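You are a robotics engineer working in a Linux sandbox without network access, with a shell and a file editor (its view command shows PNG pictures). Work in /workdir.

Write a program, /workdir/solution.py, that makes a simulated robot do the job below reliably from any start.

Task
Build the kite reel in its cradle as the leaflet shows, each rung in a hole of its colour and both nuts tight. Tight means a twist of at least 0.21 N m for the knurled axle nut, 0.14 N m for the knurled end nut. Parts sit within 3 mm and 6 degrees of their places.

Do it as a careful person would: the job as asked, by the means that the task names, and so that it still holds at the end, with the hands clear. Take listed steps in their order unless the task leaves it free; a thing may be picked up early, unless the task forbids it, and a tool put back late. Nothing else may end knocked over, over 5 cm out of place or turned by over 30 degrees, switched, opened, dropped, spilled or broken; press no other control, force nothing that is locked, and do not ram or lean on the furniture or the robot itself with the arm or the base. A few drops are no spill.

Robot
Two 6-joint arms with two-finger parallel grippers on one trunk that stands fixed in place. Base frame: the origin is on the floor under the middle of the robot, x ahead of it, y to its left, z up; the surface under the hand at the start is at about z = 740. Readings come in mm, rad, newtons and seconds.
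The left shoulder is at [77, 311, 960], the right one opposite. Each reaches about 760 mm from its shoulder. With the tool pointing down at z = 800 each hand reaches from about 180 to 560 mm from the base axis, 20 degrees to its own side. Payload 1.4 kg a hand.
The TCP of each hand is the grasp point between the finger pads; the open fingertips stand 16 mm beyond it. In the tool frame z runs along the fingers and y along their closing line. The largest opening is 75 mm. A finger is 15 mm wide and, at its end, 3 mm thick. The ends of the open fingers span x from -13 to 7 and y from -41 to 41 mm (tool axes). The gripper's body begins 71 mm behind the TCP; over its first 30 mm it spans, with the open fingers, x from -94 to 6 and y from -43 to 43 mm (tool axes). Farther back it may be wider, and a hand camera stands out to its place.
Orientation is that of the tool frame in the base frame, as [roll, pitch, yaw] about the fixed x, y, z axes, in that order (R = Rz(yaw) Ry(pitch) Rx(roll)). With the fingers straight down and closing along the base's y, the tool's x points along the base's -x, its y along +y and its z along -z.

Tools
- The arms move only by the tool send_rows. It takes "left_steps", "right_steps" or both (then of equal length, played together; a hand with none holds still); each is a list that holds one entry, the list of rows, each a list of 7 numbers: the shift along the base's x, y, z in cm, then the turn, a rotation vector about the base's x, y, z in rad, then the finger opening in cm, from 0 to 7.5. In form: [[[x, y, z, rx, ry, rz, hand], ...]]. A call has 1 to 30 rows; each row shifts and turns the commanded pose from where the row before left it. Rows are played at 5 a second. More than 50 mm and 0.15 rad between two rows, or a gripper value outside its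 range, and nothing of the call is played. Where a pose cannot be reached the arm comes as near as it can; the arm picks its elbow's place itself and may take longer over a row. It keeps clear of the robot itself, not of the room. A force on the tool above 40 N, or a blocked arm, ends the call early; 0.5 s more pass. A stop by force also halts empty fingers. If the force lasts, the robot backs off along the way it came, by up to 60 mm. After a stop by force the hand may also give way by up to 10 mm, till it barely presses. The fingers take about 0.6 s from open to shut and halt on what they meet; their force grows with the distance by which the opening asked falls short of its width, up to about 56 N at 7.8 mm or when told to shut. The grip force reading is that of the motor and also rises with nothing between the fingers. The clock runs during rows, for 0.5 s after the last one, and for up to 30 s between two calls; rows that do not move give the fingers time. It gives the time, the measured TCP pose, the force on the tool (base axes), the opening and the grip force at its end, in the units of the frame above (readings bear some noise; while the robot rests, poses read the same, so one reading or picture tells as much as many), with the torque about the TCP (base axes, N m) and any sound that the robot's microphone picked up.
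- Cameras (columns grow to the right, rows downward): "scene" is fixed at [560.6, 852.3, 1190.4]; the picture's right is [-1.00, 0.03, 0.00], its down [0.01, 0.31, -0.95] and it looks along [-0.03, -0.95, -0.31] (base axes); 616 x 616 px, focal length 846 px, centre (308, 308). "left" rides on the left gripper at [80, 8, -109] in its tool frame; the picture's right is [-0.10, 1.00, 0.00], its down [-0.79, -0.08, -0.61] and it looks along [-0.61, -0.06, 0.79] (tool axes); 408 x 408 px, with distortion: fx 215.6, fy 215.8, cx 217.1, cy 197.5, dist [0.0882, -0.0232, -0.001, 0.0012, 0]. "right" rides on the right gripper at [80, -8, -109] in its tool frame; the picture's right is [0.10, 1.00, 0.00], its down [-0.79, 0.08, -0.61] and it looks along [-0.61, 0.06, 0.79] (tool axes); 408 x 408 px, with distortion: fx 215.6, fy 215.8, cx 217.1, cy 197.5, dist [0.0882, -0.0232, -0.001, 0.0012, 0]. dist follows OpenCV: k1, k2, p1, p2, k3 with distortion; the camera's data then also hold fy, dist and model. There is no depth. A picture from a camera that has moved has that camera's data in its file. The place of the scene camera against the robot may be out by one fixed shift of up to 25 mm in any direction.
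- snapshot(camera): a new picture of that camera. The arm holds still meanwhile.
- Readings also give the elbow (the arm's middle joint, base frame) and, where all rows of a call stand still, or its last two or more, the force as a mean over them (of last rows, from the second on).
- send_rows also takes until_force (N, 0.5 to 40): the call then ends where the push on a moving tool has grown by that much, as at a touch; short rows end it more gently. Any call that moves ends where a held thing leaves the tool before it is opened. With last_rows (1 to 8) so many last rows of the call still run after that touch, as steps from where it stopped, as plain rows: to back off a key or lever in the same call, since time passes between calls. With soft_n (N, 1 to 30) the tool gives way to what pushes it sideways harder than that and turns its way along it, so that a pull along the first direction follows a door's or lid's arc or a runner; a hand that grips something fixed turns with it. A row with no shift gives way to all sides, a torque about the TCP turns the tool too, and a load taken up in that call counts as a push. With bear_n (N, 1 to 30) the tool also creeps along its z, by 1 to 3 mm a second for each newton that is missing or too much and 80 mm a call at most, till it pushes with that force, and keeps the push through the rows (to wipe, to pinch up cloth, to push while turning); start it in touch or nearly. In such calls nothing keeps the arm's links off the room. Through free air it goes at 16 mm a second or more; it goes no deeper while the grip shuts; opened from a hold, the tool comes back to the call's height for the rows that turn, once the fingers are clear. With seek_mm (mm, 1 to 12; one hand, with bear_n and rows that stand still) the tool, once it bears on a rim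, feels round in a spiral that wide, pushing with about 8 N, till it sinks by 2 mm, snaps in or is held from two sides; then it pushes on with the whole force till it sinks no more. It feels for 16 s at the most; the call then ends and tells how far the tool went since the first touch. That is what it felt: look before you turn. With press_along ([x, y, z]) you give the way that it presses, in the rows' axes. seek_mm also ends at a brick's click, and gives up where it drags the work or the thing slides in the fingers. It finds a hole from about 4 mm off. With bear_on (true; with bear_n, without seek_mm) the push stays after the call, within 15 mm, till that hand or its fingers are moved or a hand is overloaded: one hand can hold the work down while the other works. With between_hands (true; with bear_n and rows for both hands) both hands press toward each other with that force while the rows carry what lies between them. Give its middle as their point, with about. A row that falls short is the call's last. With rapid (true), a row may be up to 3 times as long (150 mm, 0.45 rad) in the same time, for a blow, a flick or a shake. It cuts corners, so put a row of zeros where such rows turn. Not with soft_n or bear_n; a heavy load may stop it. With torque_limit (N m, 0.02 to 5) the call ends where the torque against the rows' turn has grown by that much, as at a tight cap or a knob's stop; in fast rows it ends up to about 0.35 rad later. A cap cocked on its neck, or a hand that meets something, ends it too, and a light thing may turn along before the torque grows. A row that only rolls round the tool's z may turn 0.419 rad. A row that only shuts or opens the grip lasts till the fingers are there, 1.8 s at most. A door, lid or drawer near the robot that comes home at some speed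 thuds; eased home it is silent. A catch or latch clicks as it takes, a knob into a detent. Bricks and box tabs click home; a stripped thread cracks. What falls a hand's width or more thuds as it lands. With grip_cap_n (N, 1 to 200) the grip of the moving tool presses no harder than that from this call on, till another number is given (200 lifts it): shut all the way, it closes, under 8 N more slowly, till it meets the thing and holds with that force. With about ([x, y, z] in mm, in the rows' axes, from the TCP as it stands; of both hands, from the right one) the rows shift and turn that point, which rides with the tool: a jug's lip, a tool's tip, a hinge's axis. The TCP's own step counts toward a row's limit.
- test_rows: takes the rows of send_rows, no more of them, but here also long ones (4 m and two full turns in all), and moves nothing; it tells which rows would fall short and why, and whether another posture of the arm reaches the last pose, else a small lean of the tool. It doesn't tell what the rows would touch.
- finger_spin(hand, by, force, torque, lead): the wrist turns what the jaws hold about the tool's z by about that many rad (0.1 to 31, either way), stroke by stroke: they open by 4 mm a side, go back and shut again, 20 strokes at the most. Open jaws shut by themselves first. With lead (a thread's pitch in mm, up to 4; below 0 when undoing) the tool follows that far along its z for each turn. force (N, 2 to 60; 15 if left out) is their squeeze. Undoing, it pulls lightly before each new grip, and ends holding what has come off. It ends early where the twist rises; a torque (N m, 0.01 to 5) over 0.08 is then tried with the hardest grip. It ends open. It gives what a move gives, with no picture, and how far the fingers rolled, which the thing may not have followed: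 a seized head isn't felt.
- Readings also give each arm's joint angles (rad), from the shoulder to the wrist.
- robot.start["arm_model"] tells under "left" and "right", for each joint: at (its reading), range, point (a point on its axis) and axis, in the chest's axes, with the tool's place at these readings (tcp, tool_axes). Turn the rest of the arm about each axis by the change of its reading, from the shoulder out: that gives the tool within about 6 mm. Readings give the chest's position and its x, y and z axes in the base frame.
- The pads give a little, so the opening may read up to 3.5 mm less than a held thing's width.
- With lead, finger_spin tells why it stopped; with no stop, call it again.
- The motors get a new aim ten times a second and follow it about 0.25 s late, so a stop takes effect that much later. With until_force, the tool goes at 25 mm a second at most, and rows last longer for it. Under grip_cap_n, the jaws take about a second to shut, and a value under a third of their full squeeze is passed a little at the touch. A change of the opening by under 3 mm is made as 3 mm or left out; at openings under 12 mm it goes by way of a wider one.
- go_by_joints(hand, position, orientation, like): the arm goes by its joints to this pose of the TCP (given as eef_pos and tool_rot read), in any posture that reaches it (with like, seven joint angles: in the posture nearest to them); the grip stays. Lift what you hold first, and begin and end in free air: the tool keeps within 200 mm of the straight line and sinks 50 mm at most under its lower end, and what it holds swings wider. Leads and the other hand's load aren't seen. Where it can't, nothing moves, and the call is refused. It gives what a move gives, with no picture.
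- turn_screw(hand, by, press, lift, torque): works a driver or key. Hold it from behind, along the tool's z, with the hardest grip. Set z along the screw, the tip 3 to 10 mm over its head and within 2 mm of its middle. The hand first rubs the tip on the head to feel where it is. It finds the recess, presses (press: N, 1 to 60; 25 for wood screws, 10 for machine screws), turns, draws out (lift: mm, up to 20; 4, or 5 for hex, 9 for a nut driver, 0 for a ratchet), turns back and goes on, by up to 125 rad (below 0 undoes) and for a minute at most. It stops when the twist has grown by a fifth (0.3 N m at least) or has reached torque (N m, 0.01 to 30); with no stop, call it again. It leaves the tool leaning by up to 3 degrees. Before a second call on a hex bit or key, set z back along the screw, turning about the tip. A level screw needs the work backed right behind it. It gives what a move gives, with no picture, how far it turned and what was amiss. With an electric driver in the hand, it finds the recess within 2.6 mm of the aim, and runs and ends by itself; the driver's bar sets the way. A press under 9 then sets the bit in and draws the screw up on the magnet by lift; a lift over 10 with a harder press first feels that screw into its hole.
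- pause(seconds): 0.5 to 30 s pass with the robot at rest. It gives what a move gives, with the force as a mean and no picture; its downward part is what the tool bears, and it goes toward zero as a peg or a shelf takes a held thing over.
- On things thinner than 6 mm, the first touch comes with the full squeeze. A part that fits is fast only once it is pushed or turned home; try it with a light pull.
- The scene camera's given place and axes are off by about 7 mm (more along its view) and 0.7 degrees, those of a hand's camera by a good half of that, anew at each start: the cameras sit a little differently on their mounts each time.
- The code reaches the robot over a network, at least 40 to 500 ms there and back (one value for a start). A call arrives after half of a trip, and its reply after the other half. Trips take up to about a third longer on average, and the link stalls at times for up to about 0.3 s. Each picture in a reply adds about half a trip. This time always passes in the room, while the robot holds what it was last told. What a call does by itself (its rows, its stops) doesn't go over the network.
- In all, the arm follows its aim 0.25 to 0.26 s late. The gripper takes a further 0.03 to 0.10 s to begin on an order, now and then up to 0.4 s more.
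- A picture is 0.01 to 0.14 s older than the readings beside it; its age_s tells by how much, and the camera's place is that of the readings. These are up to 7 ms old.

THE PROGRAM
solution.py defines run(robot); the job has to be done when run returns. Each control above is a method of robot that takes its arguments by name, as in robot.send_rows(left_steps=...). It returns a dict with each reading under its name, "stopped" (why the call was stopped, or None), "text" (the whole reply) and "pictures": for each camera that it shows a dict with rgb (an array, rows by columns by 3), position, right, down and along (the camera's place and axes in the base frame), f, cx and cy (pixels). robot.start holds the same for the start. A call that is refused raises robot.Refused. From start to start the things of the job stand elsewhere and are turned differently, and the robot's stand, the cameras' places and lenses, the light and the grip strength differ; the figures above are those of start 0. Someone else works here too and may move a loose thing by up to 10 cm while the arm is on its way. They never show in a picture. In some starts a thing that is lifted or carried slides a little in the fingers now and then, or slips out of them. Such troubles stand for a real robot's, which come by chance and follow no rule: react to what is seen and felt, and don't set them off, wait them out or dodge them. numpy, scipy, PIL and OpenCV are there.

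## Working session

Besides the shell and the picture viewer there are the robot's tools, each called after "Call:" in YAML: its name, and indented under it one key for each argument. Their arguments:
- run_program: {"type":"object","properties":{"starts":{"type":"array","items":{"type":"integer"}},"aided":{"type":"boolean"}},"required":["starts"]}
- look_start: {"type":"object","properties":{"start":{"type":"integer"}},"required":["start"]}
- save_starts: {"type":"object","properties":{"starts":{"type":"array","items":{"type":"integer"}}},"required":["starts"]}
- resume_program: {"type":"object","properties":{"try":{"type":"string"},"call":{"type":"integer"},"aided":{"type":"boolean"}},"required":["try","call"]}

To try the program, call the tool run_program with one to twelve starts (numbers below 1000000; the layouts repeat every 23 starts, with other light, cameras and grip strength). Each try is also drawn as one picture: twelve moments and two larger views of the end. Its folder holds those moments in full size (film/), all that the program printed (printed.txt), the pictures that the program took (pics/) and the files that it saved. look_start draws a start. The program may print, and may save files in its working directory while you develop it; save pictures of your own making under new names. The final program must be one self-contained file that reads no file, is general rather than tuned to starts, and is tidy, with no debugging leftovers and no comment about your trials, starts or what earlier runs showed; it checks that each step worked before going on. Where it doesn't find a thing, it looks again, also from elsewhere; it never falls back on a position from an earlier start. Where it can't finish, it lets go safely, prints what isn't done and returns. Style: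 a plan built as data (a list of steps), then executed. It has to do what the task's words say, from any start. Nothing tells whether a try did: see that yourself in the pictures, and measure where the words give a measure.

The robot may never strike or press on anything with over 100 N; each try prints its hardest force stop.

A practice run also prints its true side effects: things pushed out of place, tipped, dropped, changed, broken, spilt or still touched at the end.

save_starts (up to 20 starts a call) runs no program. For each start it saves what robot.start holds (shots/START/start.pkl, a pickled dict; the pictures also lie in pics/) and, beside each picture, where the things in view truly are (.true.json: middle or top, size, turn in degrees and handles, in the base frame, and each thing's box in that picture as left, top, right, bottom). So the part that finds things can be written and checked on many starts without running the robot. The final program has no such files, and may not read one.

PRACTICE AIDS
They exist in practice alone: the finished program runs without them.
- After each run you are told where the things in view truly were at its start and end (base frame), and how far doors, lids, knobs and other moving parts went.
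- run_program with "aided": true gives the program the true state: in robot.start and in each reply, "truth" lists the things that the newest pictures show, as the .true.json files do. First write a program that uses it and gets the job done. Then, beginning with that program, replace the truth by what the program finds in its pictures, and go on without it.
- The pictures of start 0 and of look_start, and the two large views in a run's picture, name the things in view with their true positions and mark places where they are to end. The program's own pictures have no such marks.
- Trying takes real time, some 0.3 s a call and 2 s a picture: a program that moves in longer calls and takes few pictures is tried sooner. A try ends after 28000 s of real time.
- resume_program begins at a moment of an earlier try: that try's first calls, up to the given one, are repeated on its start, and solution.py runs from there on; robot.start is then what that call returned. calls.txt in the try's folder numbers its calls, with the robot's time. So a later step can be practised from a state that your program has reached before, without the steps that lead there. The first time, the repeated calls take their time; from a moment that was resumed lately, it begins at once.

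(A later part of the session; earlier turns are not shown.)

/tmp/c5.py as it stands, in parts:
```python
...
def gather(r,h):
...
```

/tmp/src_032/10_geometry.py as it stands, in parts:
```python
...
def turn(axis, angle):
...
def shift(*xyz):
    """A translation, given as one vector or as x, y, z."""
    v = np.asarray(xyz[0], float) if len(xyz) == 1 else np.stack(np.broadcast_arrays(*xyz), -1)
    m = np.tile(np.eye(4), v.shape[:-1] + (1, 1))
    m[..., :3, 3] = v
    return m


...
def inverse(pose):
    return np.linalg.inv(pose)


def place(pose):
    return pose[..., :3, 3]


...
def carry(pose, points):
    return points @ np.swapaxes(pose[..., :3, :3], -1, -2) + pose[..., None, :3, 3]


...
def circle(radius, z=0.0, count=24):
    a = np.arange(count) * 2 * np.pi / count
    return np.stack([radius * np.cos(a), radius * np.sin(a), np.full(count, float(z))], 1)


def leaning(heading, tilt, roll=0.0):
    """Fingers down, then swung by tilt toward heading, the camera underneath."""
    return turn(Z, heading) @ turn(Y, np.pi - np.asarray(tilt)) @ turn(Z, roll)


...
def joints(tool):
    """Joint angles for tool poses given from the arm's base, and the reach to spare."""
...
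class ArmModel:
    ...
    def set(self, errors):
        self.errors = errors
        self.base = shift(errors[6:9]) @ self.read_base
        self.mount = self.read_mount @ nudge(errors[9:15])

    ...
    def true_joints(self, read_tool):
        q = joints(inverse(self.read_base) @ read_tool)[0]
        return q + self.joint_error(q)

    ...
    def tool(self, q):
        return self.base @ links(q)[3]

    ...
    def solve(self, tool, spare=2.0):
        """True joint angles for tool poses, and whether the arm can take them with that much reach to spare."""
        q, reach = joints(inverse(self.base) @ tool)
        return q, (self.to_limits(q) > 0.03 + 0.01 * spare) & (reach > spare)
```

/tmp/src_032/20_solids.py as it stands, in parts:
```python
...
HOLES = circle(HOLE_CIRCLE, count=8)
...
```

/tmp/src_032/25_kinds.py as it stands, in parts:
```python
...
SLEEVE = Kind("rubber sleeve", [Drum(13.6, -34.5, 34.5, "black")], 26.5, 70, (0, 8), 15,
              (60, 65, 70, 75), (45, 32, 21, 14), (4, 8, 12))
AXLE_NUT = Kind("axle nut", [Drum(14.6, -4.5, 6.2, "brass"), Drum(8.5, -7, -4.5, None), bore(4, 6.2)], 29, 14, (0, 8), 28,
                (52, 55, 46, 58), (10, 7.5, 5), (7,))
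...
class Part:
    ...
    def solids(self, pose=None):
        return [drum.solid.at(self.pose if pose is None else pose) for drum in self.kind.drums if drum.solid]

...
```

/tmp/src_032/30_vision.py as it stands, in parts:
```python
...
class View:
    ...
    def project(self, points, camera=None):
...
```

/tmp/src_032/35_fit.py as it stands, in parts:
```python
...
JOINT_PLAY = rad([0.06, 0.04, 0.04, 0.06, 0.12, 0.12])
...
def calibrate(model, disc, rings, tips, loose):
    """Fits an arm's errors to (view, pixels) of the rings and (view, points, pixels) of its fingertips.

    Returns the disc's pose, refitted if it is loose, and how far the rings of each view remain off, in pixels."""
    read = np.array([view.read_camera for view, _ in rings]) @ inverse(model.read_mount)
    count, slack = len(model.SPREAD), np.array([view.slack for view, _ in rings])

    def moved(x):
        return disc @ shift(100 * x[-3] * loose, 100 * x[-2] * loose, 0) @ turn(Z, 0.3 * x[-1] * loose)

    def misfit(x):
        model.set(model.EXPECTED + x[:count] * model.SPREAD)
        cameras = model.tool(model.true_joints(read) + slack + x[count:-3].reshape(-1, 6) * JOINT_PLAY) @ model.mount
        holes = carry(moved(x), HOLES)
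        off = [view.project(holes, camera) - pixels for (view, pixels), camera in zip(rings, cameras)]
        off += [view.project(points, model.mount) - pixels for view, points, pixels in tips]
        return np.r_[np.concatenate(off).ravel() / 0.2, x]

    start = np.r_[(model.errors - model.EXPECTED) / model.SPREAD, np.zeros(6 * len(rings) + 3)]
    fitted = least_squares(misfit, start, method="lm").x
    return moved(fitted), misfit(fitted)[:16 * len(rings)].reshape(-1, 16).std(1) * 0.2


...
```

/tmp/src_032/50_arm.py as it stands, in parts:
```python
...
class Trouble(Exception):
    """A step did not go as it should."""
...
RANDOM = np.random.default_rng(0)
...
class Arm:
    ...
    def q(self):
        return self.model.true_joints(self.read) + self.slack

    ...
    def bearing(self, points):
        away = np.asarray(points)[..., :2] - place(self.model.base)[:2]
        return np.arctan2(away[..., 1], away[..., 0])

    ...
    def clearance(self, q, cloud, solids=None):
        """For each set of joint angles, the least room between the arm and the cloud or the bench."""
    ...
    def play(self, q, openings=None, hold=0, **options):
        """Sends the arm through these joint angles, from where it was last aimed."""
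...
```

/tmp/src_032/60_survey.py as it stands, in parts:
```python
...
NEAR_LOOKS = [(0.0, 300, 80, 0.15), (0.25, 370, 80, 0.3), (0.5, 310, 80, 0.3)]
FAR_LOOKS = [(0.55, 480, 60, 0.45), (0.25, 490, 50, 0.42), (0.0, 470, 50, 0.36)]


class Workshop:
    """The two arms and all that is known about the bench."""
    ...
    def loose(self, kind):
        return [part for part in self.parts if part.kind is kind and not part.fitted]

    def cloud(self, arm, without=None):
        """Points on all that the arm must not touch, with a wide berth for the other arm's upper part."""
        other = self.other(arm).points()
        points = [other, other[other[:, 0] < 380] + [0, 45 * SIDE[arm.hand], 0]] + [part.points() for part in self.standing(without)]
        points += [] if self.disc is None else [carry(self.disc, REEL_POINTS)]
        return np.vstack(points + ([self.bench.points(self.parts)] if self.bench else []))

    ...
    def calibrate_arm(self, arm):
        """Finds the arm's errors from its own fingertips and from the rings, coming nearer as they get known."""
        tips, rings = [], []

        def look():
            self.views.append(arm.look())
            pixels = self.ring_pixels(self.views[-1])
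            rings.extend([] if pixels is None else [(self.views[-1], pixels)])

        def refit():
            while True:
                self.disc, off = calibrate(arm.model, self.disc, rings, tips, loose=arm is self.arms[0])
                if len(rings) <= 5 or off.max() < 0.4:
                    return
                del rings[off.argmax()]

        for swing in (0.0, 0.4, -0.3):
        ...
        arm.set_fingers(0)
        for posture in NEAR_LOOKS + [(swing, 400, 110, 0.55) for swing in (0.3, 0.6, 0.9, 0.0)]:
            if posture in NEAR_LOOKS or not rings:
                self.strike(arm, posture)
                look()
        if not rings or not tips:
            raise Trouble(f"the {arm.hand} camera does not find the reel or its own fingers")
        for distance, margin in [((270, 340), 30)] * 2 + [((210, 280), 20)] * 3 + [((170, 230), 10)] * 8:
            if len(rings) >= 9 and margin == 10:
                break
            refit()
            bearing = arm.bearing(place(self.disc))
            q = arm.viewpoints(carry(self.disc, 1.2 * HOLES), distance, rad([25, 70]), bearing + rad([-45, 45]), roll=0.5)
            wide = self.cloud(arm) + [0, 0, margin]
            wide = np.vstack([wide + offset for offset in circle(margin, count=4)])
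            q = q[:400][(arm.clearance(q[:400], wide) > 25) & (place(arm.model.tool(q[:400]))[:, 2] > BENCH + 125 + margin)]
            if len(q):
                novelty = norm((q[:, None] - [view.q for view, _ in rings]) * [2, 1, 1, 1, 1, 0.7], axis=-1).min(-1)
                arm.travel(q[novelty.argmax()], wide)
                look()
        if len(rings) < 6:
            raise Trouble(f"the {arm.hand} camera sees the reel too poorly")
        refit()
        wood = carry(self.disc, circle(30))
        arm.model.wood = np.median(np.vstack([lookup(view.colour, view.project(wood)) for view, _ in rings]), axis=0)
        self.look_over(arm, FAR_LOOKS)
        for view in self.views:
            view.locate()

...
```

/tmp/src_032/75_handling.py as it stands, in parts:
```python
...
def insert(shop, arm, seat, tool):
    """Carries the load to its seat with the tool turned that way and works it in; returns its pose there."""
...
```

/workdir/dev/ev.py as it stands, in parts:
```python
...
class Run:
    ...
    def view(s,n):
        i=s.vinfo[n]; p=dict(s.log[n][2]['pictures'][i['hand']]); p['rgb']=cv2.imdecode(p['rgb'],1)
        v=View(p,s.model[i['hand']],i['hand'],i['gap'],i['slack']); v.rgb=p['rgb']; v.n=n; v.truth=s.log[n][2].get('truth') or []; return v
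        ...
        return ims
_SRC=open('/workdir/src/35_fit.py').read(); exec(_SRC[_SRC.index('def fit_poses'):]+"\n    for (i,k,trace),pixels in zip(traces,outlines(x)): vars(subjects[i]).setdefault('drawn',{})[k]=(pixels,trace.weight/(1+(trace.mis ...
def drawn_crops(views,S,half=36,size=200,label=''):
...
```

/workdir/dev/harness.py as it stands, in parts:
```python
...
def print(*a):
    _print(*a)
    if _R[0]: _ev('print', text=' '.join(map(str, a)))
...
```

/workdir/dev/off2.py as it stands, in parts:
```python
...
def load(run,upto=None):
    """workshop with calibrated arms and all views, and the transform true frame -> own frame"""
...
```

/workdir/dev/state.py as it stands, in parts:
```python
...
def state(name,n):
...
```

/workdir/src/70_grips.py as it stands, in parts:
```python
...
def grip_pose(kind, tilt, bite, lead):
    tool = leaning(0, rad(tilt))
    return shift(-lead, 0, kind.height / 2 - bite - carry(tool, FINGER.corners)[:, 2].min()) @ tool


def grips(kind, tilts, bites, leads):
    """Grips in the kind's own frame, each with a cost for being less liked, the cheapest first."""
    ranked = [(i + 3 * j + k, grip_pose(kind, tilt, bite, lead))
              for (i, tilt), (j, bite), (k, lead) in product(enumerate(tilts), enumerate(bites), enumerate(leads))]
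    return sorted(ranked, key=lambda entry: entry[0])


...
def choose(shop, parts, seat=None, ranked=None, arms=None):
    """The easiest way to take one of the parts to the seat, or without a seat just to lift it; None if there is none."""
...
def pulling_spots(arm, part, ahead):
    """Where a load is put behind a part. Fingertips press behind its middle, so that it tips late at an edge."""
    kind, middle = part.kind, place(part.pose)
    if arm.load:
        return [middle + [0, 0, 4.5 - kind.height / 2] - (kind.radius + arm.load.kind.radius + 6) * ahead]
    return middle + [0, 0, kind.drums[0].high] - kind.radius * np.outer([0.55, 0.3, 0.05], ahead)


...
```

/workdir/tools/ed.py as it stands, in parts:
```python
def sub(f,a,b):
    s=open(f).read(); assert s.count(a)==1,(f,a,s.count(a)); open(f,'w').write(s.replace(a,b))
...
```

View /tmp/m.png

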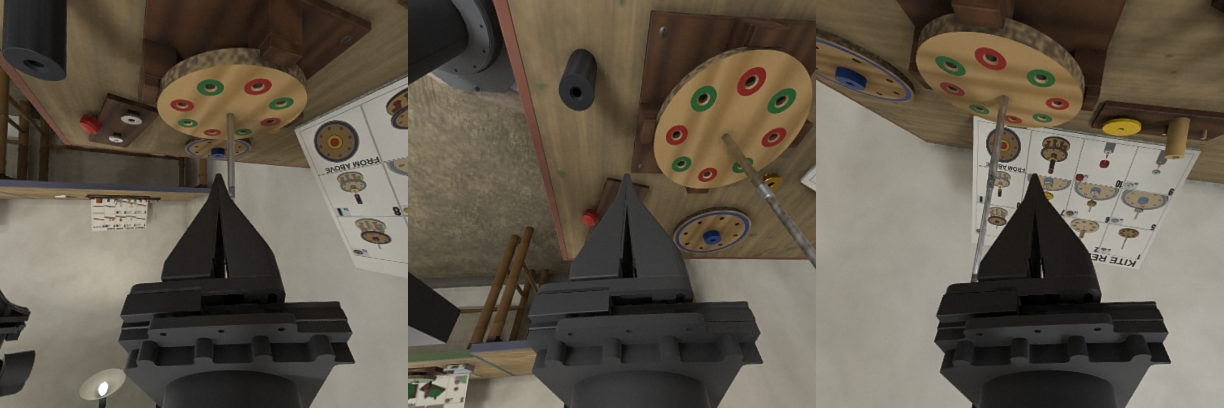

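```bash
cd /workdir && cat > /tmp/c7.py <<'E'
exec(open('/tmp/c5.py').read().split("if __name__")[0])
def calibrate2(model, disc, rings, tips, loose):
    read = np.array([view.read_camera for view, _ in rings]) @ inverse(model.read_mount)
    count, slack = len(model.SPREAD), np.array([view.slack for view, _ in rings])
    def moved(x):
        return disc @ shift(100 * x[-3] * loose, 100 * x[-2] * loose, 0) @ turn(Z, 0.3 * x[-1] * loose)
    def misfit(x):
        model.set(model.EXPECTED + x[:count] * model.SPREAD)
        cameras = model.tool(model.true_joints(read) + slack + x[count:-3].reshape(-1, 6) * JOINT_PLAY) @ model.mount
        holes = carry(moved(x), HOLES)
        off = [view.project(holes, camera) - pixels for (view, pixels), camera in zip(rings, cameras)]
        off += [view.project(points, model.mount) - pixels for view, points, pixels in tips]
        return np.r_[np.concatenate(off).ravel() / 0.2, x]
    start = np.r_[(model.errors - model.EXPECTED) / model.SPREAD, np.zeros(6 * len(rings) + 3)]
    x = least_squares(misfit, start, method="lm").x
    m=misfit(x)
    return (m**2).sum(), (m[:16*len(rings)].reshape(-1,16)**2).sum(1), (x[count:-3].reshape(-1,6)**2).sum(1), (x[:count]**2).sum()
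out={}
for d in sorted(glob.glob('runs/029_*')+glob.glob('runs/030_*')+glob.glob('runs/034_*'))[int(sys.argv[1])::2]:
    try: r=Run(os.path.basename(d))
    except Exception as e: continue
    for h in ('right','left'):
        tips,rings=gather(r,h); m=r.model[h]
        R=[(v,px) for v,px,_ in rings][:9]
        t=time.time(); tot,px,play,pri=calibrate2(m,r.disc,R,tips,h=='right'); t=time.time()-t
        k=(px+play).argmax(); e0=m.errors.copy()
        tot2=calibrate2(m,r.disc,R[:k]+R[k+1:],tips,h=='right')[0]
        print(r.name[4:],h[0],len(rings),len(tips),'tot %.0f prior %.0f'%(tot,pri),'views',(px+play).round().astype(int),'play %.0f'%play[k],'drop %.0f'%(tot-tot2),'bend %.0f'%np.rad2deg(R[k][0].q[2]),'minbend %.0f'%min(np.rad2deg(v.q[2]) for v,_ in R),'t%.1f'%t,flush=True)
E
(python /tmp/c7.py 0 > /tmp/c7_0.txt &  python /tmp/c7.py 1 > /tmp/c7_1.txt; wait); cat /tmp/c7_0.txt /tmp/c7_1.txt
```

```text
start106 r 11 2 tot 57 prior 8 views [ 4  2  4  0  8  6  5  6 10] play 7 drop 15 bend 47 minbend 14 t0.4
start106 l 12 2 tot 55 prior 7 views [6 1 9 1 4 9 3 2 9] play 2 drop 11 bend 83 minbend 21 t0.3
start119 r 11 2 tot 85 prior 12 views [ 6  5  3 12  5 11 10  4 13] play 9 drop 17 bend 60 minbend 22 t0.4
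start119 l 12 2 tot 72 prior 5 views [ 9  2 15  5 10  6  7  5  6] play 14 drop 20 bend 73 minbend 32 t0.4
start123 r 11 2 tot 51 prior 3 views [ 5  2 10  3  7  4  6  2  4] play 3 drop 11 bend 62 minbend 19 t0.3
start123 l 12 2 tot 51 prior 6 views [ 4  1  7 13  3  2  3  4  2] play 10 drop 15 bend 113 minbend 18 t0.4
start127 r 11 2 tot 88 prior 2 views [ 7  3  8 18 10 11  8  8  6] play 6 drop 20 bend 49 minbend 22 t0.3
start127 l 11 2 tot 76 prior 10 views [ 2  2  6  8  7  6 14  6  9] play 8 drop 22 bend 14 minbend 14 t0.3
start130 r 11 2 tot 80 prior 6 views [ 4  1  8  7  7  8 19  4 10] play 18 drop 24 bend 76 minbend 22 t0.3
start130 l 12 2 tot 135 prior 7 views [ 3  4  6 24  6 11  7 25 10] play 9 drop 33 bend 29 minbend 17 t0.4
start133 r 12 2 tot 38 prior 6 views [3 2 5 2 7 1 3 3 3] play 2 drop 9 bend 65 minbend 29 t0.4
start133 l 12 2 tot 67 prior 16 views [ 5  4  4  5  7 15  2  4  6] play 12 drop 20 bend 19 minbend 19 t0.4
start137 r 11 2 tot 77 prior 5 views [ 4  2  4  7 14 10  6 12  8] play 10 drop 16 bend 101 minbend 20 t0.3
start137 l 12 2 tot 45 prior 7 views [1 1 3 9 3 1 3 9 1] play 8 drop 11 bend 112 minbend 35 t0.3
start139 r 11 2 tot 39 prior 7 views [1 2 3 1 5 1 7 6 4] play 5 drop 8 bend 57 minbend 26 t0.4
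start139 l 12 4 tot 55 prior 12 views [ 3  2  3  3  2  5 10  3  1] play 10 drop 12 bend 19 minbend 19 t0.4
start141 r 11 2 tot 44 prior 4 views [3 2 6 4 4 3 4 6 1] play 4 drop 9 bend 79 minbend 41 t0.4
start141 l 10 2 tot 233 prior 9 views [ 5  1 15  2 17  4  4  3  3] play 12 drop 23 bend 26 minbend 21 t0.4
start145 r 11 2 tot 38 prior 7 views [2 1 1 5 8 5 3 2 3] play 7 drop 9 bend 19 minbend 19 t0.3
start145 l 12 2 tot 86 prior 6 views [ 3  5  7  9  4 20 18  4  3] play 13 drop 39 bend 20 minbend 20 t0.3
start149 r 11 2 tot 45 prior 8 views [1 5 1 2 2 5 1 7 2] play 5 drop 8 bend 66 minbend 18 t0.3
start149 l 12 2 tot 80 prior 16 views [ 6  4  2  4  1 14  3  8  9] play 7 drop 22 bend 28 minbend 19 t0.3
start172 r 11 2 tot 41 prior 9 views [ 0  2  1  1  4 11  6  1  2] play 7 drop 13 bend 25 minbend 18 t0.4
start172 l 12 2 tot 984 prior 69 views [ 16  11  23  22  95 106 498  18  40] play 460 drop 938 bend 16 minbend 16 t0.4
start118 r 11 2 tot 50 prior 6 views [5 1 4 8 4 5 5 5 2] play 2 drop 9 bend 46 minbend 38 t0.4
start118 l 11 2 tot 59 prior 8 views [ 4  2  1  2  2  1  4 12  5] play 9 drop 16 bend 57 minbend 22 t0.3
start120 r 12 2 tot 38 prior 9 views [3 2 2 1 6 4 1 4 1] play 1 drop 7 bend 74 minbend 29 t0.4
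start120 l 12 2 tot 68 prior 6 views [11  3  6 14  4  2  8  4  9] play 2 drop 21 bend 19 minbend 19 t0.4
start124 r 11 2 tot 66 prior 5 views [ 8  5 10 13  2  8  3  4  5] play 4 drop 15 bend 76 minbend 30 t0.4
start124 l 11 2 tot 36 prior 7 views [1 1 1 1 3 5 3 3 5] play 1 drop 6 bend 47 minbend 28 t0.2
start128 r 11 2 tot 53 prior 3 views [ 6  1 10  1  8  5  9  2  3] play 3 drop 13 bend 71 minbend 32 t0.2
start128 l 11 2 tot 75 prior 5 views [12  2  8 10  2  7  8  6  9] play 8 drop 15 bend 66 minbend 20 t0.4
start131 r 11 2 tot 39 prior 7 views [ 4  1  4  3 11  2  2  1  1] play 10 drop 14 bend 19 minbend 19 t0.3
start131 l 12 2 tot 55 prior 7 views [10  2  6  3  7  2  2  4  4] play 8 drop 13 bend 66 minbend 29 t0.3
start134 r 11 2 tot 45 prior 9 views [2 2 2 9 4 2 1 7 1] play 4 drop 14 bend 45 minbend 23 t0.4
start134 l 11 2 tot 188 prior 10 views [ 8  7 12  6  6 12  2 12  8] play 6 drop 15 bend 23 minbend 23 t0.4
start136 r 12 2 tot 71 prior 4 views [ 7  5  5  3  8  4  5 13 11] play 13 drop 16 bend 28 minbend 28 t0.4
start136 l 12 4 tot 160 prior 7 views [ 2  2  6  2 12  2  3  2  1] play 6 drop 16 bend 33 minbend 32 t0.4
start144 r 12 2 tot 45 prior 7 views [2 1 5 6 7 5 3 2 5] play 3 drop 9 bend 99 minbend 48 t0.4
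start144 l 11 2 tot 61 prior 11 views [ 7 12  4 11  2  3  1  2  2] play 6 drop 17 bend 17 minbend 17 t0.4
start148 r 12 2 tot 43 prior 4 views [3 3 7 2 6 9 3 1 2] play 6 drop 11 bend 74 minbend 15 t0.3
start148 l 12 2 tot 120 prior 13 views [5 1 1 3 2 4 1 0 1] play 1 drop 6 bend 65 minbend 20 t0.3
start157 r 11 2 tot 35 prior 8 views [1 1 2 6 5 1 3 1 2] play 2 drop 7 bend 48 minbend 15 t0.4
start157 l 11 2 tot 80 prior 5 views [16  2 12  2 12  3 11  5  4] play 9 drop 20 bend 66 minbend 22 t0.4
```

```bash
cd /workdir && python - <<'E'
import sys; sys.path.insert(0,'tools')
from ed import *
sub('src/35_fit.py','''    Returns the disc's pose, refitted if it is loose, and how far the rings of each view remain off, in pixels."""''',
 '''    Returns the disc's pose, refitted if it is loose, and the chi-square of each view of the rings."""''')
sub('src/35_fit.py','''    return moved(fitted), misfit(fitted)[:16 * len(rings)].reshape(-1, 16).std(1) * 0.2
''','''    off = np.hstack([misfit(fitted)[:16 * len(rings)].reshape(-1, 16), fitted[count:-3].reshape(-1, 6)])
    return moved(fitted), (off**2).sum(1)
''')
sub('src/60_survey.py','''        tips, rings = [], []

        def look():
            self.views.append(arm.look())
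''','''        tips, rings, visited = [], [], []

        def look():
            visited.append(arm.q)
            self.views.append(arm.look())
''')
sub('src/60_survey.py','''                if len(rings) <= 5 or off.max() < 0.4:
                    return
                del rings[off.argmax()]
''','''                if len(rings) <= 5 or off.max() < ODD_VIEW:
                    return
                self.views.remove(rings.pop(off.argmax())[0])
''')
sub('src/60_survey.py','''            if len(rings) >= 9 and margin == 10:
                break
            refit()
''','''            refit()
            if len(rings) >= 9 and margin == 10:
                break
''')
sub('src/60_survey.py','''norm((q[:, None] - [view.q for view, _ in rings]) * [2''','''norm((q[:, None] - visited) * [2''')
sub('src/60_survey.py','''        if len(rings) < 6:
            raise Trouble(f"the {arm.hand} camera sees the reel too poorly")
        refit()
''','''        refit()
        if len(rings) < 6:
            raise Trouble(f"the {arm.hand} camera sees the reel too poorly")
''')
sub('src/60_survey.py','''FAR_LOOKS = [(0.55, 480, 60, 0.45), (0.25, 490, 50, 0.42), (0.0, 470, 50, 0.36)]
''','''FAR_LOOKS = [(0.55, 480, 60, 0.45), (0.25, 490, 50, 0.42), (0.0, 470, 50, 0.36)]
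# The chi-square from which a view is taken to disagree with the others.
ODD_VIEW = 50.0
''')
E
cat > /tmp/c8.py <<'E'
exec(open('/tmp/c5.py').read().split("if __name__")[0])
r=Run('034_start172'); tips,rings=gather(r,'left'); m=r.model['left']; m.set(m.EXPECTED)
R=[]
for v,px,_ in rings[:10]:
    R.append((v,px))
    while len(R)>1:
        d,off=calibrate(m,r.disc,R,tips,False); e=m.errors
        print([v.n for v,_ in R],np.rad2deg(e[:6]),e[6:9],off.round().astype(int))
        if len(R)<=5 or off.max()<ODD_VIEW: break
        R.pop(off.argmax())
E
python /tmp/c8.py; cat /tmp/b11.py; cat /tmp/b10.py | head -40; ls runs | grep -E "^031"
```

```text
[43, 45] [-0.4 -0.2 -0.1  5.3 -0.7  0. ] [34.8 -8.4 -1.1] [0 1]
[43, 45, 49] [-0.2 -0.4  0.1  5.5 -1.   0. ] [ 35.5 -10.   -1.1] [1 1 1]
[43, 45, 49, 51] [-0.2 -0.5  0.1  5.6 -0.9  0. ] [ 35.8 -10.1  -1.4] [1 1 2 1]
[43, 45, 49, 51, 53] [-0.2 -0.3 -0.   5.5 -0.9  0.1] [ 34.7 -10.3  -1.5] [1 2 3 2 2]
[43, 45, 49, 51, 53, 55] [-0.2 -0.5  0.1  5.5 -0.9  0.1] [ 34.8 -10.5  -1.5] [2 1 4 1 4 6]
[43, 45, 49, 51, 53, 55, 57] [-0.4  1.1 -3.7  7.6 -1.3 -1. ] [26.1 -4.  -5.3] [ 16  15  16  31 101 144 412]
[43, 45, 49, 51, 53, 55] [-0.2 -0.5  0.1  5.5 -0.9  0.1] [ 34.8 -10.5  -1.5] [2 1 4 1 4 6]
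[43, 45, 49, 51, 53, 55, 59] [-0.2 -0.5  0.   5.5 -0.8 -0. ] [34.8 -9.9 -1.9] [1 2 3 1 5 8 8]
[43, 45, 49, 51, 53, 55, 59, 61] [-0.2 -0.6 -0.   5.5 -0.9  0. ] [ 34.5 -10.3  -2.1] [2 2 4 1 5 6 9 2]
[43, 45, 49, 51, 53, 55, 59, 61, 63] [-0.2 -0.6 -0.1  5.7 -0.9  0. ] [34.4 -9.9 -2.6] [2 2 4 1 5 7 9 3 5]
import sys; __file__='x'; exec(open('/workdir/dev/fake.py').read())
_cd=choose_drag
def choose_drag(*a):
    t=time.time(); w=_cd(*a); print('   choose_drag',a[2][0].load and a[2][0].load.kind.name,w and w.pull.round(),'%.0f s'%(time.time()-t),flush=True); return w
for s in sys.argv[1:]:
    r,shop,st=state('031_start'+s,max(Run('031_start'+s).log)); dry(shop,s,[-1,11])
import sys; __file__='x'; exec(open('/workdir/dev/fake.py').read())
for s in (155,247):
    r,shop,st=state('031_start%d'%s,max(Run('031_start%d'%s).log)); nut=shop.loose(AXLE_NUT)[0]; a=shop.arms[0]
    kind,tilt=SLEEVE,42
    ch=choose(shop,shop.loose(kind),None,grips(kind,(tilt,),(14,18),(11,7)),[a])
    later,h=copy(shop),copy(a); h.load,h.grasp,h.gap=ch.part,inverse(ch.grip),kind.width; later.arms=[h,shop.other(a)]
    print(s,'grasp',place(h.grasp))
    cloud=later.cloud(h,nut)
    for pull in ([-15,-120,0],):
        pull=np.array(pull,float); spot=pulling_spots(h,nut,unit(pull))[0]; F=footholds(h,spot,unit(pull),cloud)
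        share=np.linspace(0,1,8)
        for T in F[:4]:
            W=shift(np.outer(share,pull))@T; q,reach=joints(inverse(h.model.base)@W)
            print(' lean %.0f'%np.degrees(tilt_of(T@h.grasp)),'q',q[0].round(2).tolist(),'reach',reach,'lim',(100*h.model.to_limits(q)).round())
            for k,sol in enumerate(h.solids()): 
                c=h.clearance(q,cloud,[sol])
                if c.min()<5: print('     solid',k,c)
031_start155
031_start178
031_start201
031_start224
031_start247
031_start270
```

```bash
cd /workdir && cp -r src /tmp/src_035 && cat dev/fake.py | head -70; cat dev/state.py | head -30; cat src/20_solids.py | sed -n 60,135p
```

```text
# ideal robot without pictures: runs the handling code's control flow offline
import os; exec(open('/workdir/dev/synth.py').read())
class Bot:
    Refused=ValueError
    def __init__(s,rep):
        s.start=rep; s.P={}; s.gap={}; s.t=0; s.n=0; s.width=None; s.sweeps=0
        for h in SIDE:
            T=shift(rep[h+'_eef_pos']); T[:3,:3]=Rotation.from_euler('xyz',rep[h+'_tool_rot']).as_matrix(); s.P[h]=T; s.gap[h]=rep[h+'_finger_gap']
    def send_rows(s,**k):
        stopped=None
        for h in SIDE:
            rows=k.get(h+'_steps',[[]])[0]; assert len(rows)<=30
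            for r in rows:
                assert norm(r[:3])<=5 and norm(r[3:6])<=0.15 and 0<=r[6]<=7.5,r
                s.P[h][:3,3]+=10*np.array(r[:3]); s.P[h][:3,:3]=Rotation.from_rotvec(r[3:6]).as_matrix()@s.P[h][:3,:3]; s.gap[h]=r[6]*10 or s.width or 0
            s.t+=0.2*len(rows)
        s.t+=0.8; s.n+=1
        if 'torque_limit' in k:
            s.sweeps+=1; stopped='torque' if s.sweeps>20 else None
        d=dict(stopped=stopped,text='')
        for h in SIDE: d.update({h+'_eef_pos':place(s.P[h]).tolist(),h+'_tool_rot':Rotation.from_matrix(s.P[h][:3,:3]).as_euler('xyz'),h+'_finger_gap':s.gap[h],h+'_finger_force':0,h+'_moment':[0,0,0]})
        return d
class V:
    own_hand=[]
def look(arm): bot.pics+=1; return V()
Arm.look=look
def fit_poses(views,subjects,anchored=True):
    for s in subjects: s.support=np.array([[100,0.8]]*len(views))
_take=take
def take(shop,c):
    bot.width=c.part.kind.width; _take(shop,c)
_let=let_go
def let_go(arm,pose): bot.width=None; return _let(arm,pose)
_tighten=tighten
def tighten(shop,nut,th):
    bot.width=nut.kind.width; bot.sweeps=0; r=_tighten(shop,nut,th); bot.width=None; return r
Workshop.find_again=lambda shop,part: ([shop.park(a) for a in shop.arms],part)[1]
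_drag=drag
def drag(shop,w):
    print('   drag',w.part.kind.name,w.arm.hand,w.pull.round(),(carry(w.tools[0],np.array([[7.3,0,14.8]]))[0]-place(w.part.pose)).round(),w.arm.load and (w.arm.load.kind.name,np.degrees([tilt_of(w.tools[k]@w.arm.grasp) for k in(0,-1)]).round(),w.arm.model.solve(w.tools[0])[0].round(2))); _drag(shop,w)
    if w.arm.load and SLIP: w.part.pose=shift(-w.pull+unit(w.pull)*min(SLIP,norm(w.pull))+np.cross(unit(w.pull),[0,0,1])*RANDOM.choice([-15,15]))@w.part.pose
SLIP=float(os.environ.get('SLIP',0))
_sd=set_down
def set_down(shop,arm,suits=None):
    a=place(arm.load.pose); p=_sd(shop,arm,suits); print('   relay',p.kind.name,arm.hand,a.round(),place(p.pose).round()); return p
def reading(shop):
    d={}
    for a in shop.arms: d.update({a.hand+'_eef_pos':place(a.read).tolist(),a.hand+'_tool_rot':Rotation.from_matrix(a.read[:3,:3]).as_euler('xyz'),a.hand+'_finger_gap':a.gap})
    return d
def dry(shop,label='',only=None):
    global bot
    bot=Bot(reading(shop)); bot.pics=0; out=[]; t0=time.time()
    for a in shop.arms: a.robot=bot
    for k,step in enumerate(make_plan(shop.disc),-1):
        t,n=bot.t,bot.n
        if only is None or k in only:
            try: step.do(shop); out.append('%d:%d'%(k,bot.n-n)); continue
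            except Trouble as e:
                out.append('%d:!%s'%(k,e))
                for a in shop.arms: a.load=None
                bot.width=None
        if isinstance(step,Fit):
            p=shop.loose(step.kind)[0]; p.fitted=True; p.pose=step.seat(shop.disc).pose
        if isinstance(step,Tighten): next(p for p in shop.parts if p.kind is step.kind).pose[2,3]=DISC_TOP+step.height
    print(label,' '.join(out),'total %.0f s %d calls %d pics cpu %.0f'%(bot.t,bot.n,bot.pics,time.time()-t0),flush=True); return shop
if __file__.endswith('fake.py'):
    only=eval(sys.argv[1])
    for a in sys.argv[2:]:
        lay,dx=(a.split(',')+['0'])[:2]; dry(synth(int(lay),float(dx)),a,only)
# restores the workshop of a logged run at a call number, with the load in hand
__name__='x'; _argv=sys.argv if 'sys' in dir() else None
exec(open('/workdir/dev/ev.py').read())
H=open('/workdir/dev/harness.py').read(); exec(H[H.index('def _restore'):H.index('_carry_out = carry_out')])
def state(name,n):
    r=Run(name); k=max(k for k in r.ck if r.ck[k][0]<=n); m=n
    while 'left_eef_pos' not in r.log[m][2]: m-=1
    shop=_restore(Fake(r.log[m][2]),r.ck[k][1])
    T=[e for e in r.ev if e['what']=='take' and r.ck[k][0]<=e['n']<=n]
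    if T:
        e=T[-1]; a=[a for a in shop.arms if a.hand==e['hand']][0]
        a.load=min((p for p in shop.parts if p.kind.name==e['name']),key=lambda p:norm(place(p.pose)-place(e['pose']))); a.grasp=e['grasp']
    return r,shop,make_plan(r.disc)[k+1]
def surveys(name):
    """yields (run, shop with the survey's views and fitted parts, event) for each take_stock of a run"""
    r=Run(name); prev=0
    for e in r.ev:
        if e['what'] in('raise','step'): prev=e['n']
        if e['what']=='stock':
            ks=[k for k in r.ck if r.ck[k][0]<=e['n0']]; k=max(ks) if ks else 0; m=e['n']
            while 'left_eef_pos' not in r.log[m][2]: m-=1
            shop=_restore(Fake(r.log[m][2]),r.ck[k][1])
            for a in shop.arms: a.model=r.model[a.hand]
            shop.views=[r.view(n) for n in r.vinfo if prev<n<=e['n0']]
            shop.parts=[Part(KN[n],p,f) for n,p,f in e['parts']]
            yield r,shop,e
def true_start(r):
    T={}
    for c in ['scene','left','right']:
        for t in json.load(open(f'/workdir/shots/{r.start%23}/pics/000_{c}.true.json'))['things']: T[(t['name'],tuple(t['centre']))]=dict(t,name=TN.get(t['name'],t['name']),at=carry(r.G,np.array([t['centre']],float))[0])
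        return self.paint and (self.solid or self.radius * abs(unit(eye - self.middle)[2]) > 1.2 * pixel)

    def outline(self, eye, step):
        """Points along the outline as seen from eye, and the outline's direction there."""
        eye = eye - self.centre
        facing = np.arctan2(eye[1], eye[0])
        half = np.arccos(min(self.radius / norm(eye[:2]), 1.0))
        points, along = [], []
        for z, side in ((self.high, 1), (self.low, -1))[:2 if self.solid else 1]:
            first, last = (half, 2 * np.pi - half) if (eye[2] - z) * side > 0 else (-half, half)
            first, last = (first, last) if self.solid else (0, 2 * np.pi)
            a = facing + spread(first, last, min(step / self.radius, 0.5))
            points.append(np.c_[self.radius * np.cos(a), self.radius * np.sin(a), 0 * a + z])
            along.append(np.c_[-np.sin(a), np.cos(a), 0 * a])
        for a in (facing - half, facing + half) if self.solid else ():
            z = spread(self.low, self.high, step)
            points.append(np.c_[0 * z + self.radius * np.cos(a), 0 * z + self.radius * np.sin(a), z])
            along.append(np.tile([0.0, 0.0, 1.0], (len(z), 1)))
        return np.vstack(points) + self.centre, np.vstack(along)


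class Wire:
    """An outline given as a chain of points round a middle."""
    solid = None

    def __init__(self, chain, middle, paint):
        self.chain, self.middle, self.paint = np.asarray(chain, float), np.asarray(middle, float), paint

    def shows_outline(self, eye, pixel):
        return True

    def outline(self, eye, step):
        pieces = [(a + np.outer(spread(0, 1, 0.5 * step / norm(b - a)), b - a), unit(b - a))
                  for a, b in zip(self.chain, self.chain[1:])]
        return np.vstack([p for p, _ in pieces]), np.vstack([0 * p + along for p, along in pieces])


def spread(first, last, step):
    count = max(1, int(round((last - first) / step)))
    return first + (np.arange(count) + 0.5) * (last - first) / count


def slab(profile, half_width, middle=0.0):
    """A solid from its (x, z) profile in the tool frame."""
    return Solid([(x, middle + y, z) for x, z in profile for y in (-half_width, half_width)])


FINGER = Solid([(x, y, z) for x, z, thick in ((7.3, 14.8, 3), (-5, 16, 3), (-13, 12, 4), (7.3, -16, 10), (7.3, -46, 21),
                                              (7.3, -71, 25), (-92, -71, 25)) for y in (0, thick)])
PALM = slab([(6, -71), (-94, -71), (-94, -101), (6, -101)], 44)
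MOTOR = slab([(-12, -101), (-76, -101), (-76, -200), (-12, -200)], 33)
CAMERA = {hand: slab([(100.5, -123), (88, -105), (70, -118), (83, -136)], 13, 8 * s) for hand, s in SIDE.items()}
CAMERA_ROD = {hand: slab([(86, -112), (86, -128), (-14, -152), (-14, -134)], 8, 6 * s) for hand, s in SIDE.items()}
CAMERA_SQUINT = rad(52.4)


def hand_solids(hand, gap):
    """The two fingers, then the rest of the hand, in the tool frame."""
    finger = FINGER.at(shift(0, gap / 2, 0))
    return [finger, finger.at(np.diag([1.0, -1, 1, 1])), PALM, MOTOR, CAMERA[hand], CAMERA_ROD[hand]]


FINGER_EDGE = np.array([(-26, 0, -14.5), (-12, 0, 6.2), (-2.8, 0, 15.4), (7.3, 0.15, 14.8), (7.3, 2.57, 14.8),
                        (7.3, 3.95, 8), (7.3, 5.9, -4), (7.3, 9.45, -18)])


def finger_edges(gap):
    """The ends of both fingers as their own camera sees them, in the tool frame."""
    return [Wire((FINGER_EDGE + [0, gap / 2, 0]) * [1, s, 1], (3, s * (gap / 2 + 1.5), -5), "dark") for s in (1, -1)]


RINGS = [Drum(11.0, 0, 0, colour, hole) for hole, colour in zip(HOLES, HOLE_COLOURS)]
DISC = Drum(75.0, -40, 0, None)
AXLE = [Drum(2.87, 97, AXLE_TOP - DISC_TOP, "metal")]
SLEEVED_AXLE = [Drum(2.87, 169, AXLE_TOP - DISC_TOP, "metal"), Drum(13.6, 95.8, 164.8, "black")]
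REEL_POINTS = np.vstack([DISC.skin(9), Drum(4.0, 0, AXLE_TOP - DISC_TOP, None).skin(5)])
```

```bash
cd /workdir && cat > /tmp/d1.py <<'E'
import sys; __file__='x'; exec(open('/workdir/dev/fake.py').read())
for s in (155,178,201,224,247,270):
    r,shop,st=state('031_start%d'%s,max(Run('031_start%d'%s).log))
    print(s,'disc',place(shop.disc),'bases',[place(a.model.base).round() for a in shop.arms],'nut',place(shop.loose(AXLE_NUT)[0].pose))
r,shop,st=state('031_start155',max(Run('031_start155').log))
for p in shop.parts: print(p.kind.name,place(p.pose))
im=np.full((900,900,3),255,np.uint8)
def px(P): P=np.atleast_2d(P); return np.c_[450-P[:,1]*1.0,900-(P[:,0]-150)*1.0].astype(int)
C=shop.cloud(shop.arms[0])
for p,z in zip(px(C),C[:,2]):
    if z<1000: cv2.circle(im,tuple(map(int,p)),1,tuple(int(c) for c in cv2.applyColorMap(np.uint8([[np.clip((z-740)*2,0,255)]]),cv2.COLORMAP_JET)[0,0]),-1)
for a in shop.arms:
    for R in (650,700,750): cv2.circle(im,tuple(map(int,px(place(a.model.base))[0])),R,(150,150,150),1)
cv2.imwrite('/tmp/m.png',im)
E
python /tmp/d1.py
```

```text
155 disc [ 635.8 -105.2  792.7] bases [array([  60., -300.,  961.]), array([ 76., 293., 960.])] nut [779.6 -79.  747. ]
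178 disc [ 637.2 -103.6  792.7] bases [array([  60., -300.,  961.]), array([ 75., 292., 959.])] nut [781.1 -76.  747. ]
201 disc [ 636.9 -103.9  792.7] bases [array([  60., -300.,  960.]), array([ 75., 291., 960.])] nut [779.2 -76.8 747. ]
224 disc [ 636.4 -103.5  792.7] bases [array([  60., -300.,  960.]), array([ 76., 291., 958.])] nut [779.8 -76.6 747. ]
247 disc [ 636.5 -103.6  792.7] bases [array([  60., -300.,  961.]), array([ 77., 294., 960.])] nut [781.6 -76.1 747. ]
270 disc [ 636.1 -104.   792.7] bases [array([  60., -300.,  961.]), array([ 75., 292., 959.])] nut [780.4 -76.8 747. ]
top cheek [ 718.6 -316.8  751.5]
finger guard [767.3  43.4 757.5]
rubber sleeve [636.   20.3 775. ]
red rung [543.8  54.7 781.5]
red rung [519.1 187.  781.5]
red rung [558.  137.2 781.5]
red rung [496.   63.4 781.5]
green rung [551.5  95.5 781.5]
green rung [566.  177.5 781.5]
green rung [511.2 145.4 781.5]
green rung [503.4 104.1 781.5]
axle nut [779.6 -79.  747. ]
end nut [ 482.2 -184.4  749.5]
hub tube [640.7  85.6 765. ]
nylon washer [ 507.2 -369.9  757. ]
steel washer [ 525.2 -269.9  757. ]
```

View /tmp/m.png

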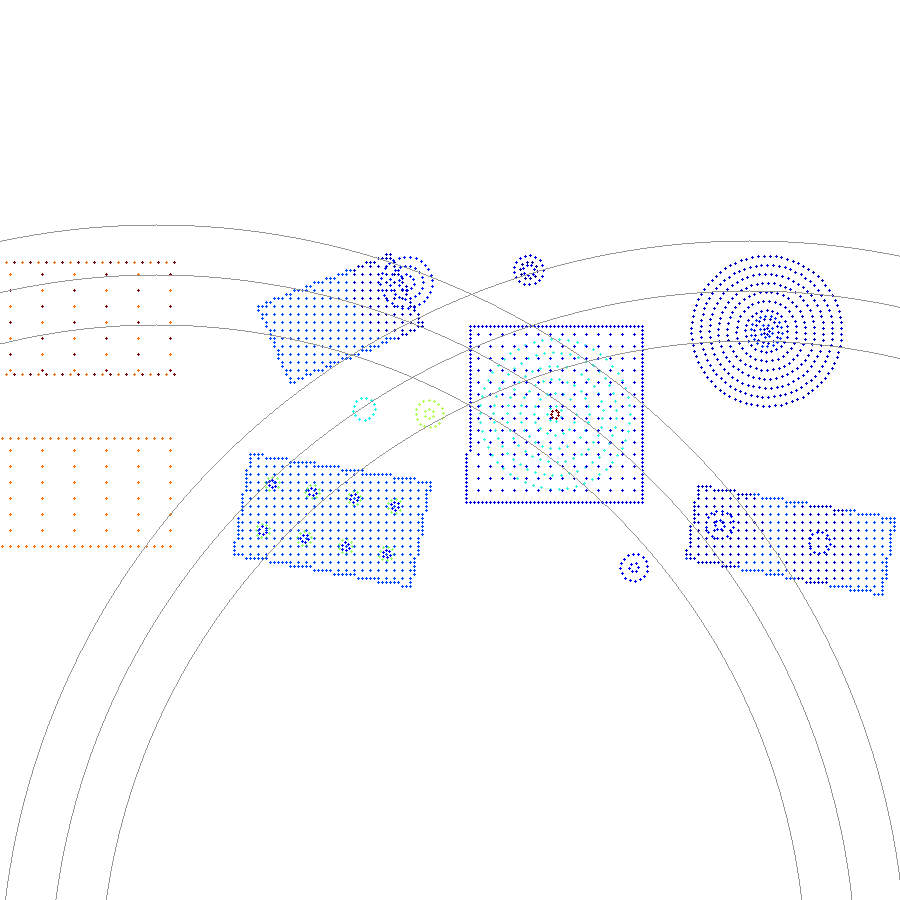

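```bash
cd /workdir && sed -n 1,30p src/10_geometry.py | grep -E "UPPER|WRIST|JOINT|BEND"; cat > /tmp/d2.py <<'E'
import sys; __file__='x'; exec(open('/workdir/dev/fake.py').read())
r,shop,st=state('031_start155',max(Run('031_start155').log)); nut=shop.loose(AXLE_NUT)[0]
def touching(arm, spot, ahead, n=40000):
    sway, tilt, roll = (rad(RANDOM.uniform(*span, n)) for span in ((-50,50),(35,95),(-110,110)))
    tools = leaning(arm.bearing(spot) + sway, tilt, roll)
    held = tools @ arm.grasp
    slope = held[:, :3, 2] / held[:, 2:3, 2]
    sunk = held[:, 2, 3] - carry(held, np.vstack([solid.corners for solid in arm.load.solids(np.eye(4))]))[..., 2].min(1)
    feet = place(held) - slope * (sunk[:, None] - 6) - [0, 0, 6]
    ok=(slope @ ahead < 0.47) & (norm(slope, axis=1) < 2.5)&(held[:,2,2]>0)
    return (shift(spot - feet) @ tools)[ok], np.degrees(np.c_[sway,tilt,roll,np.arctan(norm(slope[:,:2],axis=1))])[ok]
a=shop.arms[int(sys.argv[1])]
for kind in (SLEEVE,):
  for tilt in (5,20,35,42):
    ch=choose(shop,shop.loose(kind),None,grips(kind,(tilt,),(14,18),(11,7) if tilt>25 else (4,)),[a])
    print(a.hand,kind.name,tilt,'takeable',ch is not None)
    g=grip_pose(kind,tilt,16,9 if tilt>25 else 4)
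    later,h=copy(shop),copy(a); h.load,h.grasp,h.gap=shop.loose(kind)[0],inverse(g),kind.width; later.arms=[h if x is a else x for x in shop.arms]
    cloud=later.cloud(h,nut)
    for ang in (-80,-90,-100,-110):
        ahead=np.array([np.cos(rad(ang)),np.sin(rad(ang)),0]); spot=pulling_spots(h,nut,ahead)[0]
        T,info=touching(h,spot,ahead); q,reach=joints(inverse(h.model.base)@T); ok=h.model.solve(T)[1]
        T,info,reach=T[ok][:1500],info[ok][:1500],reach[ok][:1500]
        if not len(T): print('   ',ang,'unreachable'); continue
        alive=np.arange(len(T)); txt=''; last=None
        for d in (0,20,40,60,80,100,120):
            q,ok=h.model.solve(shift(d*ahead)@T[alive]); alive,q=alive[ok],q[ok]
            if len(alive): alive=alive[h.clearance(q,cloud)>1.8]
            if not len(alive): break
            txt+=' %d:%d'%(d,len(alive)); last=alive
        print('   ',ang,len(T),txt,'' if last is None else (info[last[reach[last].argmax()]].round(),reach[last].max().round(),'minlean',info[last,3].min().round()),flush=True)
E
(timeout 280 python /tmp/d2.py 0 > /tmp/d2_0.txt & timeout 280 python /tmp/d2.py 1 > /tmp/d2_1.txt; wait); cat /tmp/d2_0.txt /tmp/d2_1.txt
```

```text
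UPPER_ARM, FOREARM, WRIST, ELBOW_BEND = 264.0, 252.3, 73.9, 0.24
TCP_FROM_WRIST = np.array([44.0, 0.0, 166.4])
JOINT_LOW = np.array([-1.21, -1.535, -0.205, -1.535, -1.535, -2.059])
JOINT_HIGH = np.array([2.5, 2.059, 2.814, 1.535, 1.535, 2.059])
right rubber sleeve 5 takeable False
    -80 1500  
    -90 1500  
    -100 1364  
    -110 284  
right rubber sleeve 20 takeable False
    -80 1500  0:19 (array([ -1.,  59., -42.,  46.]), np.float64(20.0), 'minlean', np.float64(44.0))
    -90 1500  0:17 (array([-22.,  66.,  13.,  46.]), np.float64(17.0), 'minlean', np.float64(44.0))
    -100 1500  0:8 (array([ -7.,  61., -48.,  49.]), np.float64(9.0), 'minlean', np.float64(46.0))
    -110 1038  0:6 (array([-24.,  66.,  17.,  47.]), np.float64(7.0), 'minlean', np.float64(46.0))
right rubber sleeve 35 takeable False
    -80 1500  0:20 20:3 40:2 60:2 80:1 (array([ 30.,  69., -12.,  35.]), np.float64(8.0), 'minlean', np.float64(35.0))
    -90 1500  0:10 20:1 40:1 60:1 80:1 100:1 120:1 (array([ 30.,  70., -15.,  37.]), np.float64(10.0), 'minlean', np.float64(37.0))
    -100 1500  0:10 (array([-11.,  67., -75.,  63.]), np.float64(9.0), 'minlean', np.float64(34.0))
    -110 1500  0:6 (array([-12.,  69., -76.,  65.]), np.float64(6.0), 'minlean', np.float64(37.0))
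right rubber sleeve 42 takeable True
    -80 1500  0:17 20:1 (array([ -8.,  63., -52.,  45.]), np.float64(2.0), 'minlean', np.float64(45.0))
    -90 1500  0:8 (array([ -8.,  68., -77.,  66.]), np.float64(20.0), 'minlean', np.float64(31.0))
    -100 1500  0:5 (array([ -7.,  68., -72.,  62.]), np.float64(14.0), 'minlean', np.float64(32.0))
    -110 1500  
left rubber sleeve 5 takeable False
    -80 1500  0:654 20:205 40:34 (array([ -2.,  63., -81.,  62.]), np.float64(36.0), 'minlean', np.float64(58.0))
    -90 1500  0:618 20:238 40:45 60:1 (array([ -8.,  64., -79.,  63.]), np.float64(25.0), 'minlean', np.float64(63.0))
    -100 1500  0:561 20:271 40:68 60:1 (array([ -9.,  64., -85.,  64.]), np.float64(18.0), 'minlean', np.float64(64.0))
    -110 1500  0:670 20:385 40:155 60:22 (array([-10.,  68., -65.,  66.]), np.float64(16.0), 'minlean', np.float64(60.0))
left rubber sleeve 20 takeable False
    -80 1500  0:405 20:155 40:29 (array([  4.,  63., -84.,  63.]), np.float64(40.0), 'minlean', np.float64(51.0))
    -90 1500  0:402 20:192 40:43 60:1 (array([  1.,  65., -75.,  62.]), np.float64(31.0), 'minlean', np.float64(62.0))
    -100 1500  0:372 20:202 40:72 60:8 (array([  0.,  64., -74.,  60.]), np.float64(20.0), 'minlean', np.float64(59.0))
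    -110 1500  0:396 20:239 40:94 60:19 80:1 (array([ -9.,  65., -88.,  66.]), np.float64(6.0), 'minlean', np.float64(66.0))
left rubber sleeve 35 takeable True
    -80 1500  0:324 20:130 40:19 (array([ 17.,  65., -75.,  61.]), np.float64(44.0), 'minlean', np.float64(38.0))
    -90 1500  0:255 20:105 40:18 60:3 (array([  9.,  66., -74.,  62.]), np.float64(36.0), 'minlean', np.float64(62.0))
    -100 1500  0:286 20:131 40:33 60:6 (array([ 10.,  64., -75.,  60.]), np.float64(27.0), 'minlean', np.float64(57.0))
    -110 1500  0:240 20:129 40:58 60:18 80:4 (array([ -3.,  66., -80.,  65.]), np.float64(10.0), 'minlean', np.float64(64.0))
left rubber sleeve 42 takeable True
    -80 1500  0:286 20:92 40:9 60:1 (array([ 10.,  62., -84.,  66.]), np.float64(36.0), 'minlean', np.float64(66.0))
    -90 1500  0:253 20:94 40:9 60:1 (array([ 13.,  64., -70.,  58.]), np.float64(28.0), 'minlean', np.float64(58.0))
    -100 1500  0:234 20:100 40:19 60:8 (array([ 12.,  65., -78.,  64.]), np.float64(29.0), 'minlean', np.float64(58.0))
    -110 1500  0:226 20:105 40:32 60:9 80:1 (array([  2.,  63., -79.,  63.]), np.float64(5.0), 'minlean', np.float64(63.0))
```

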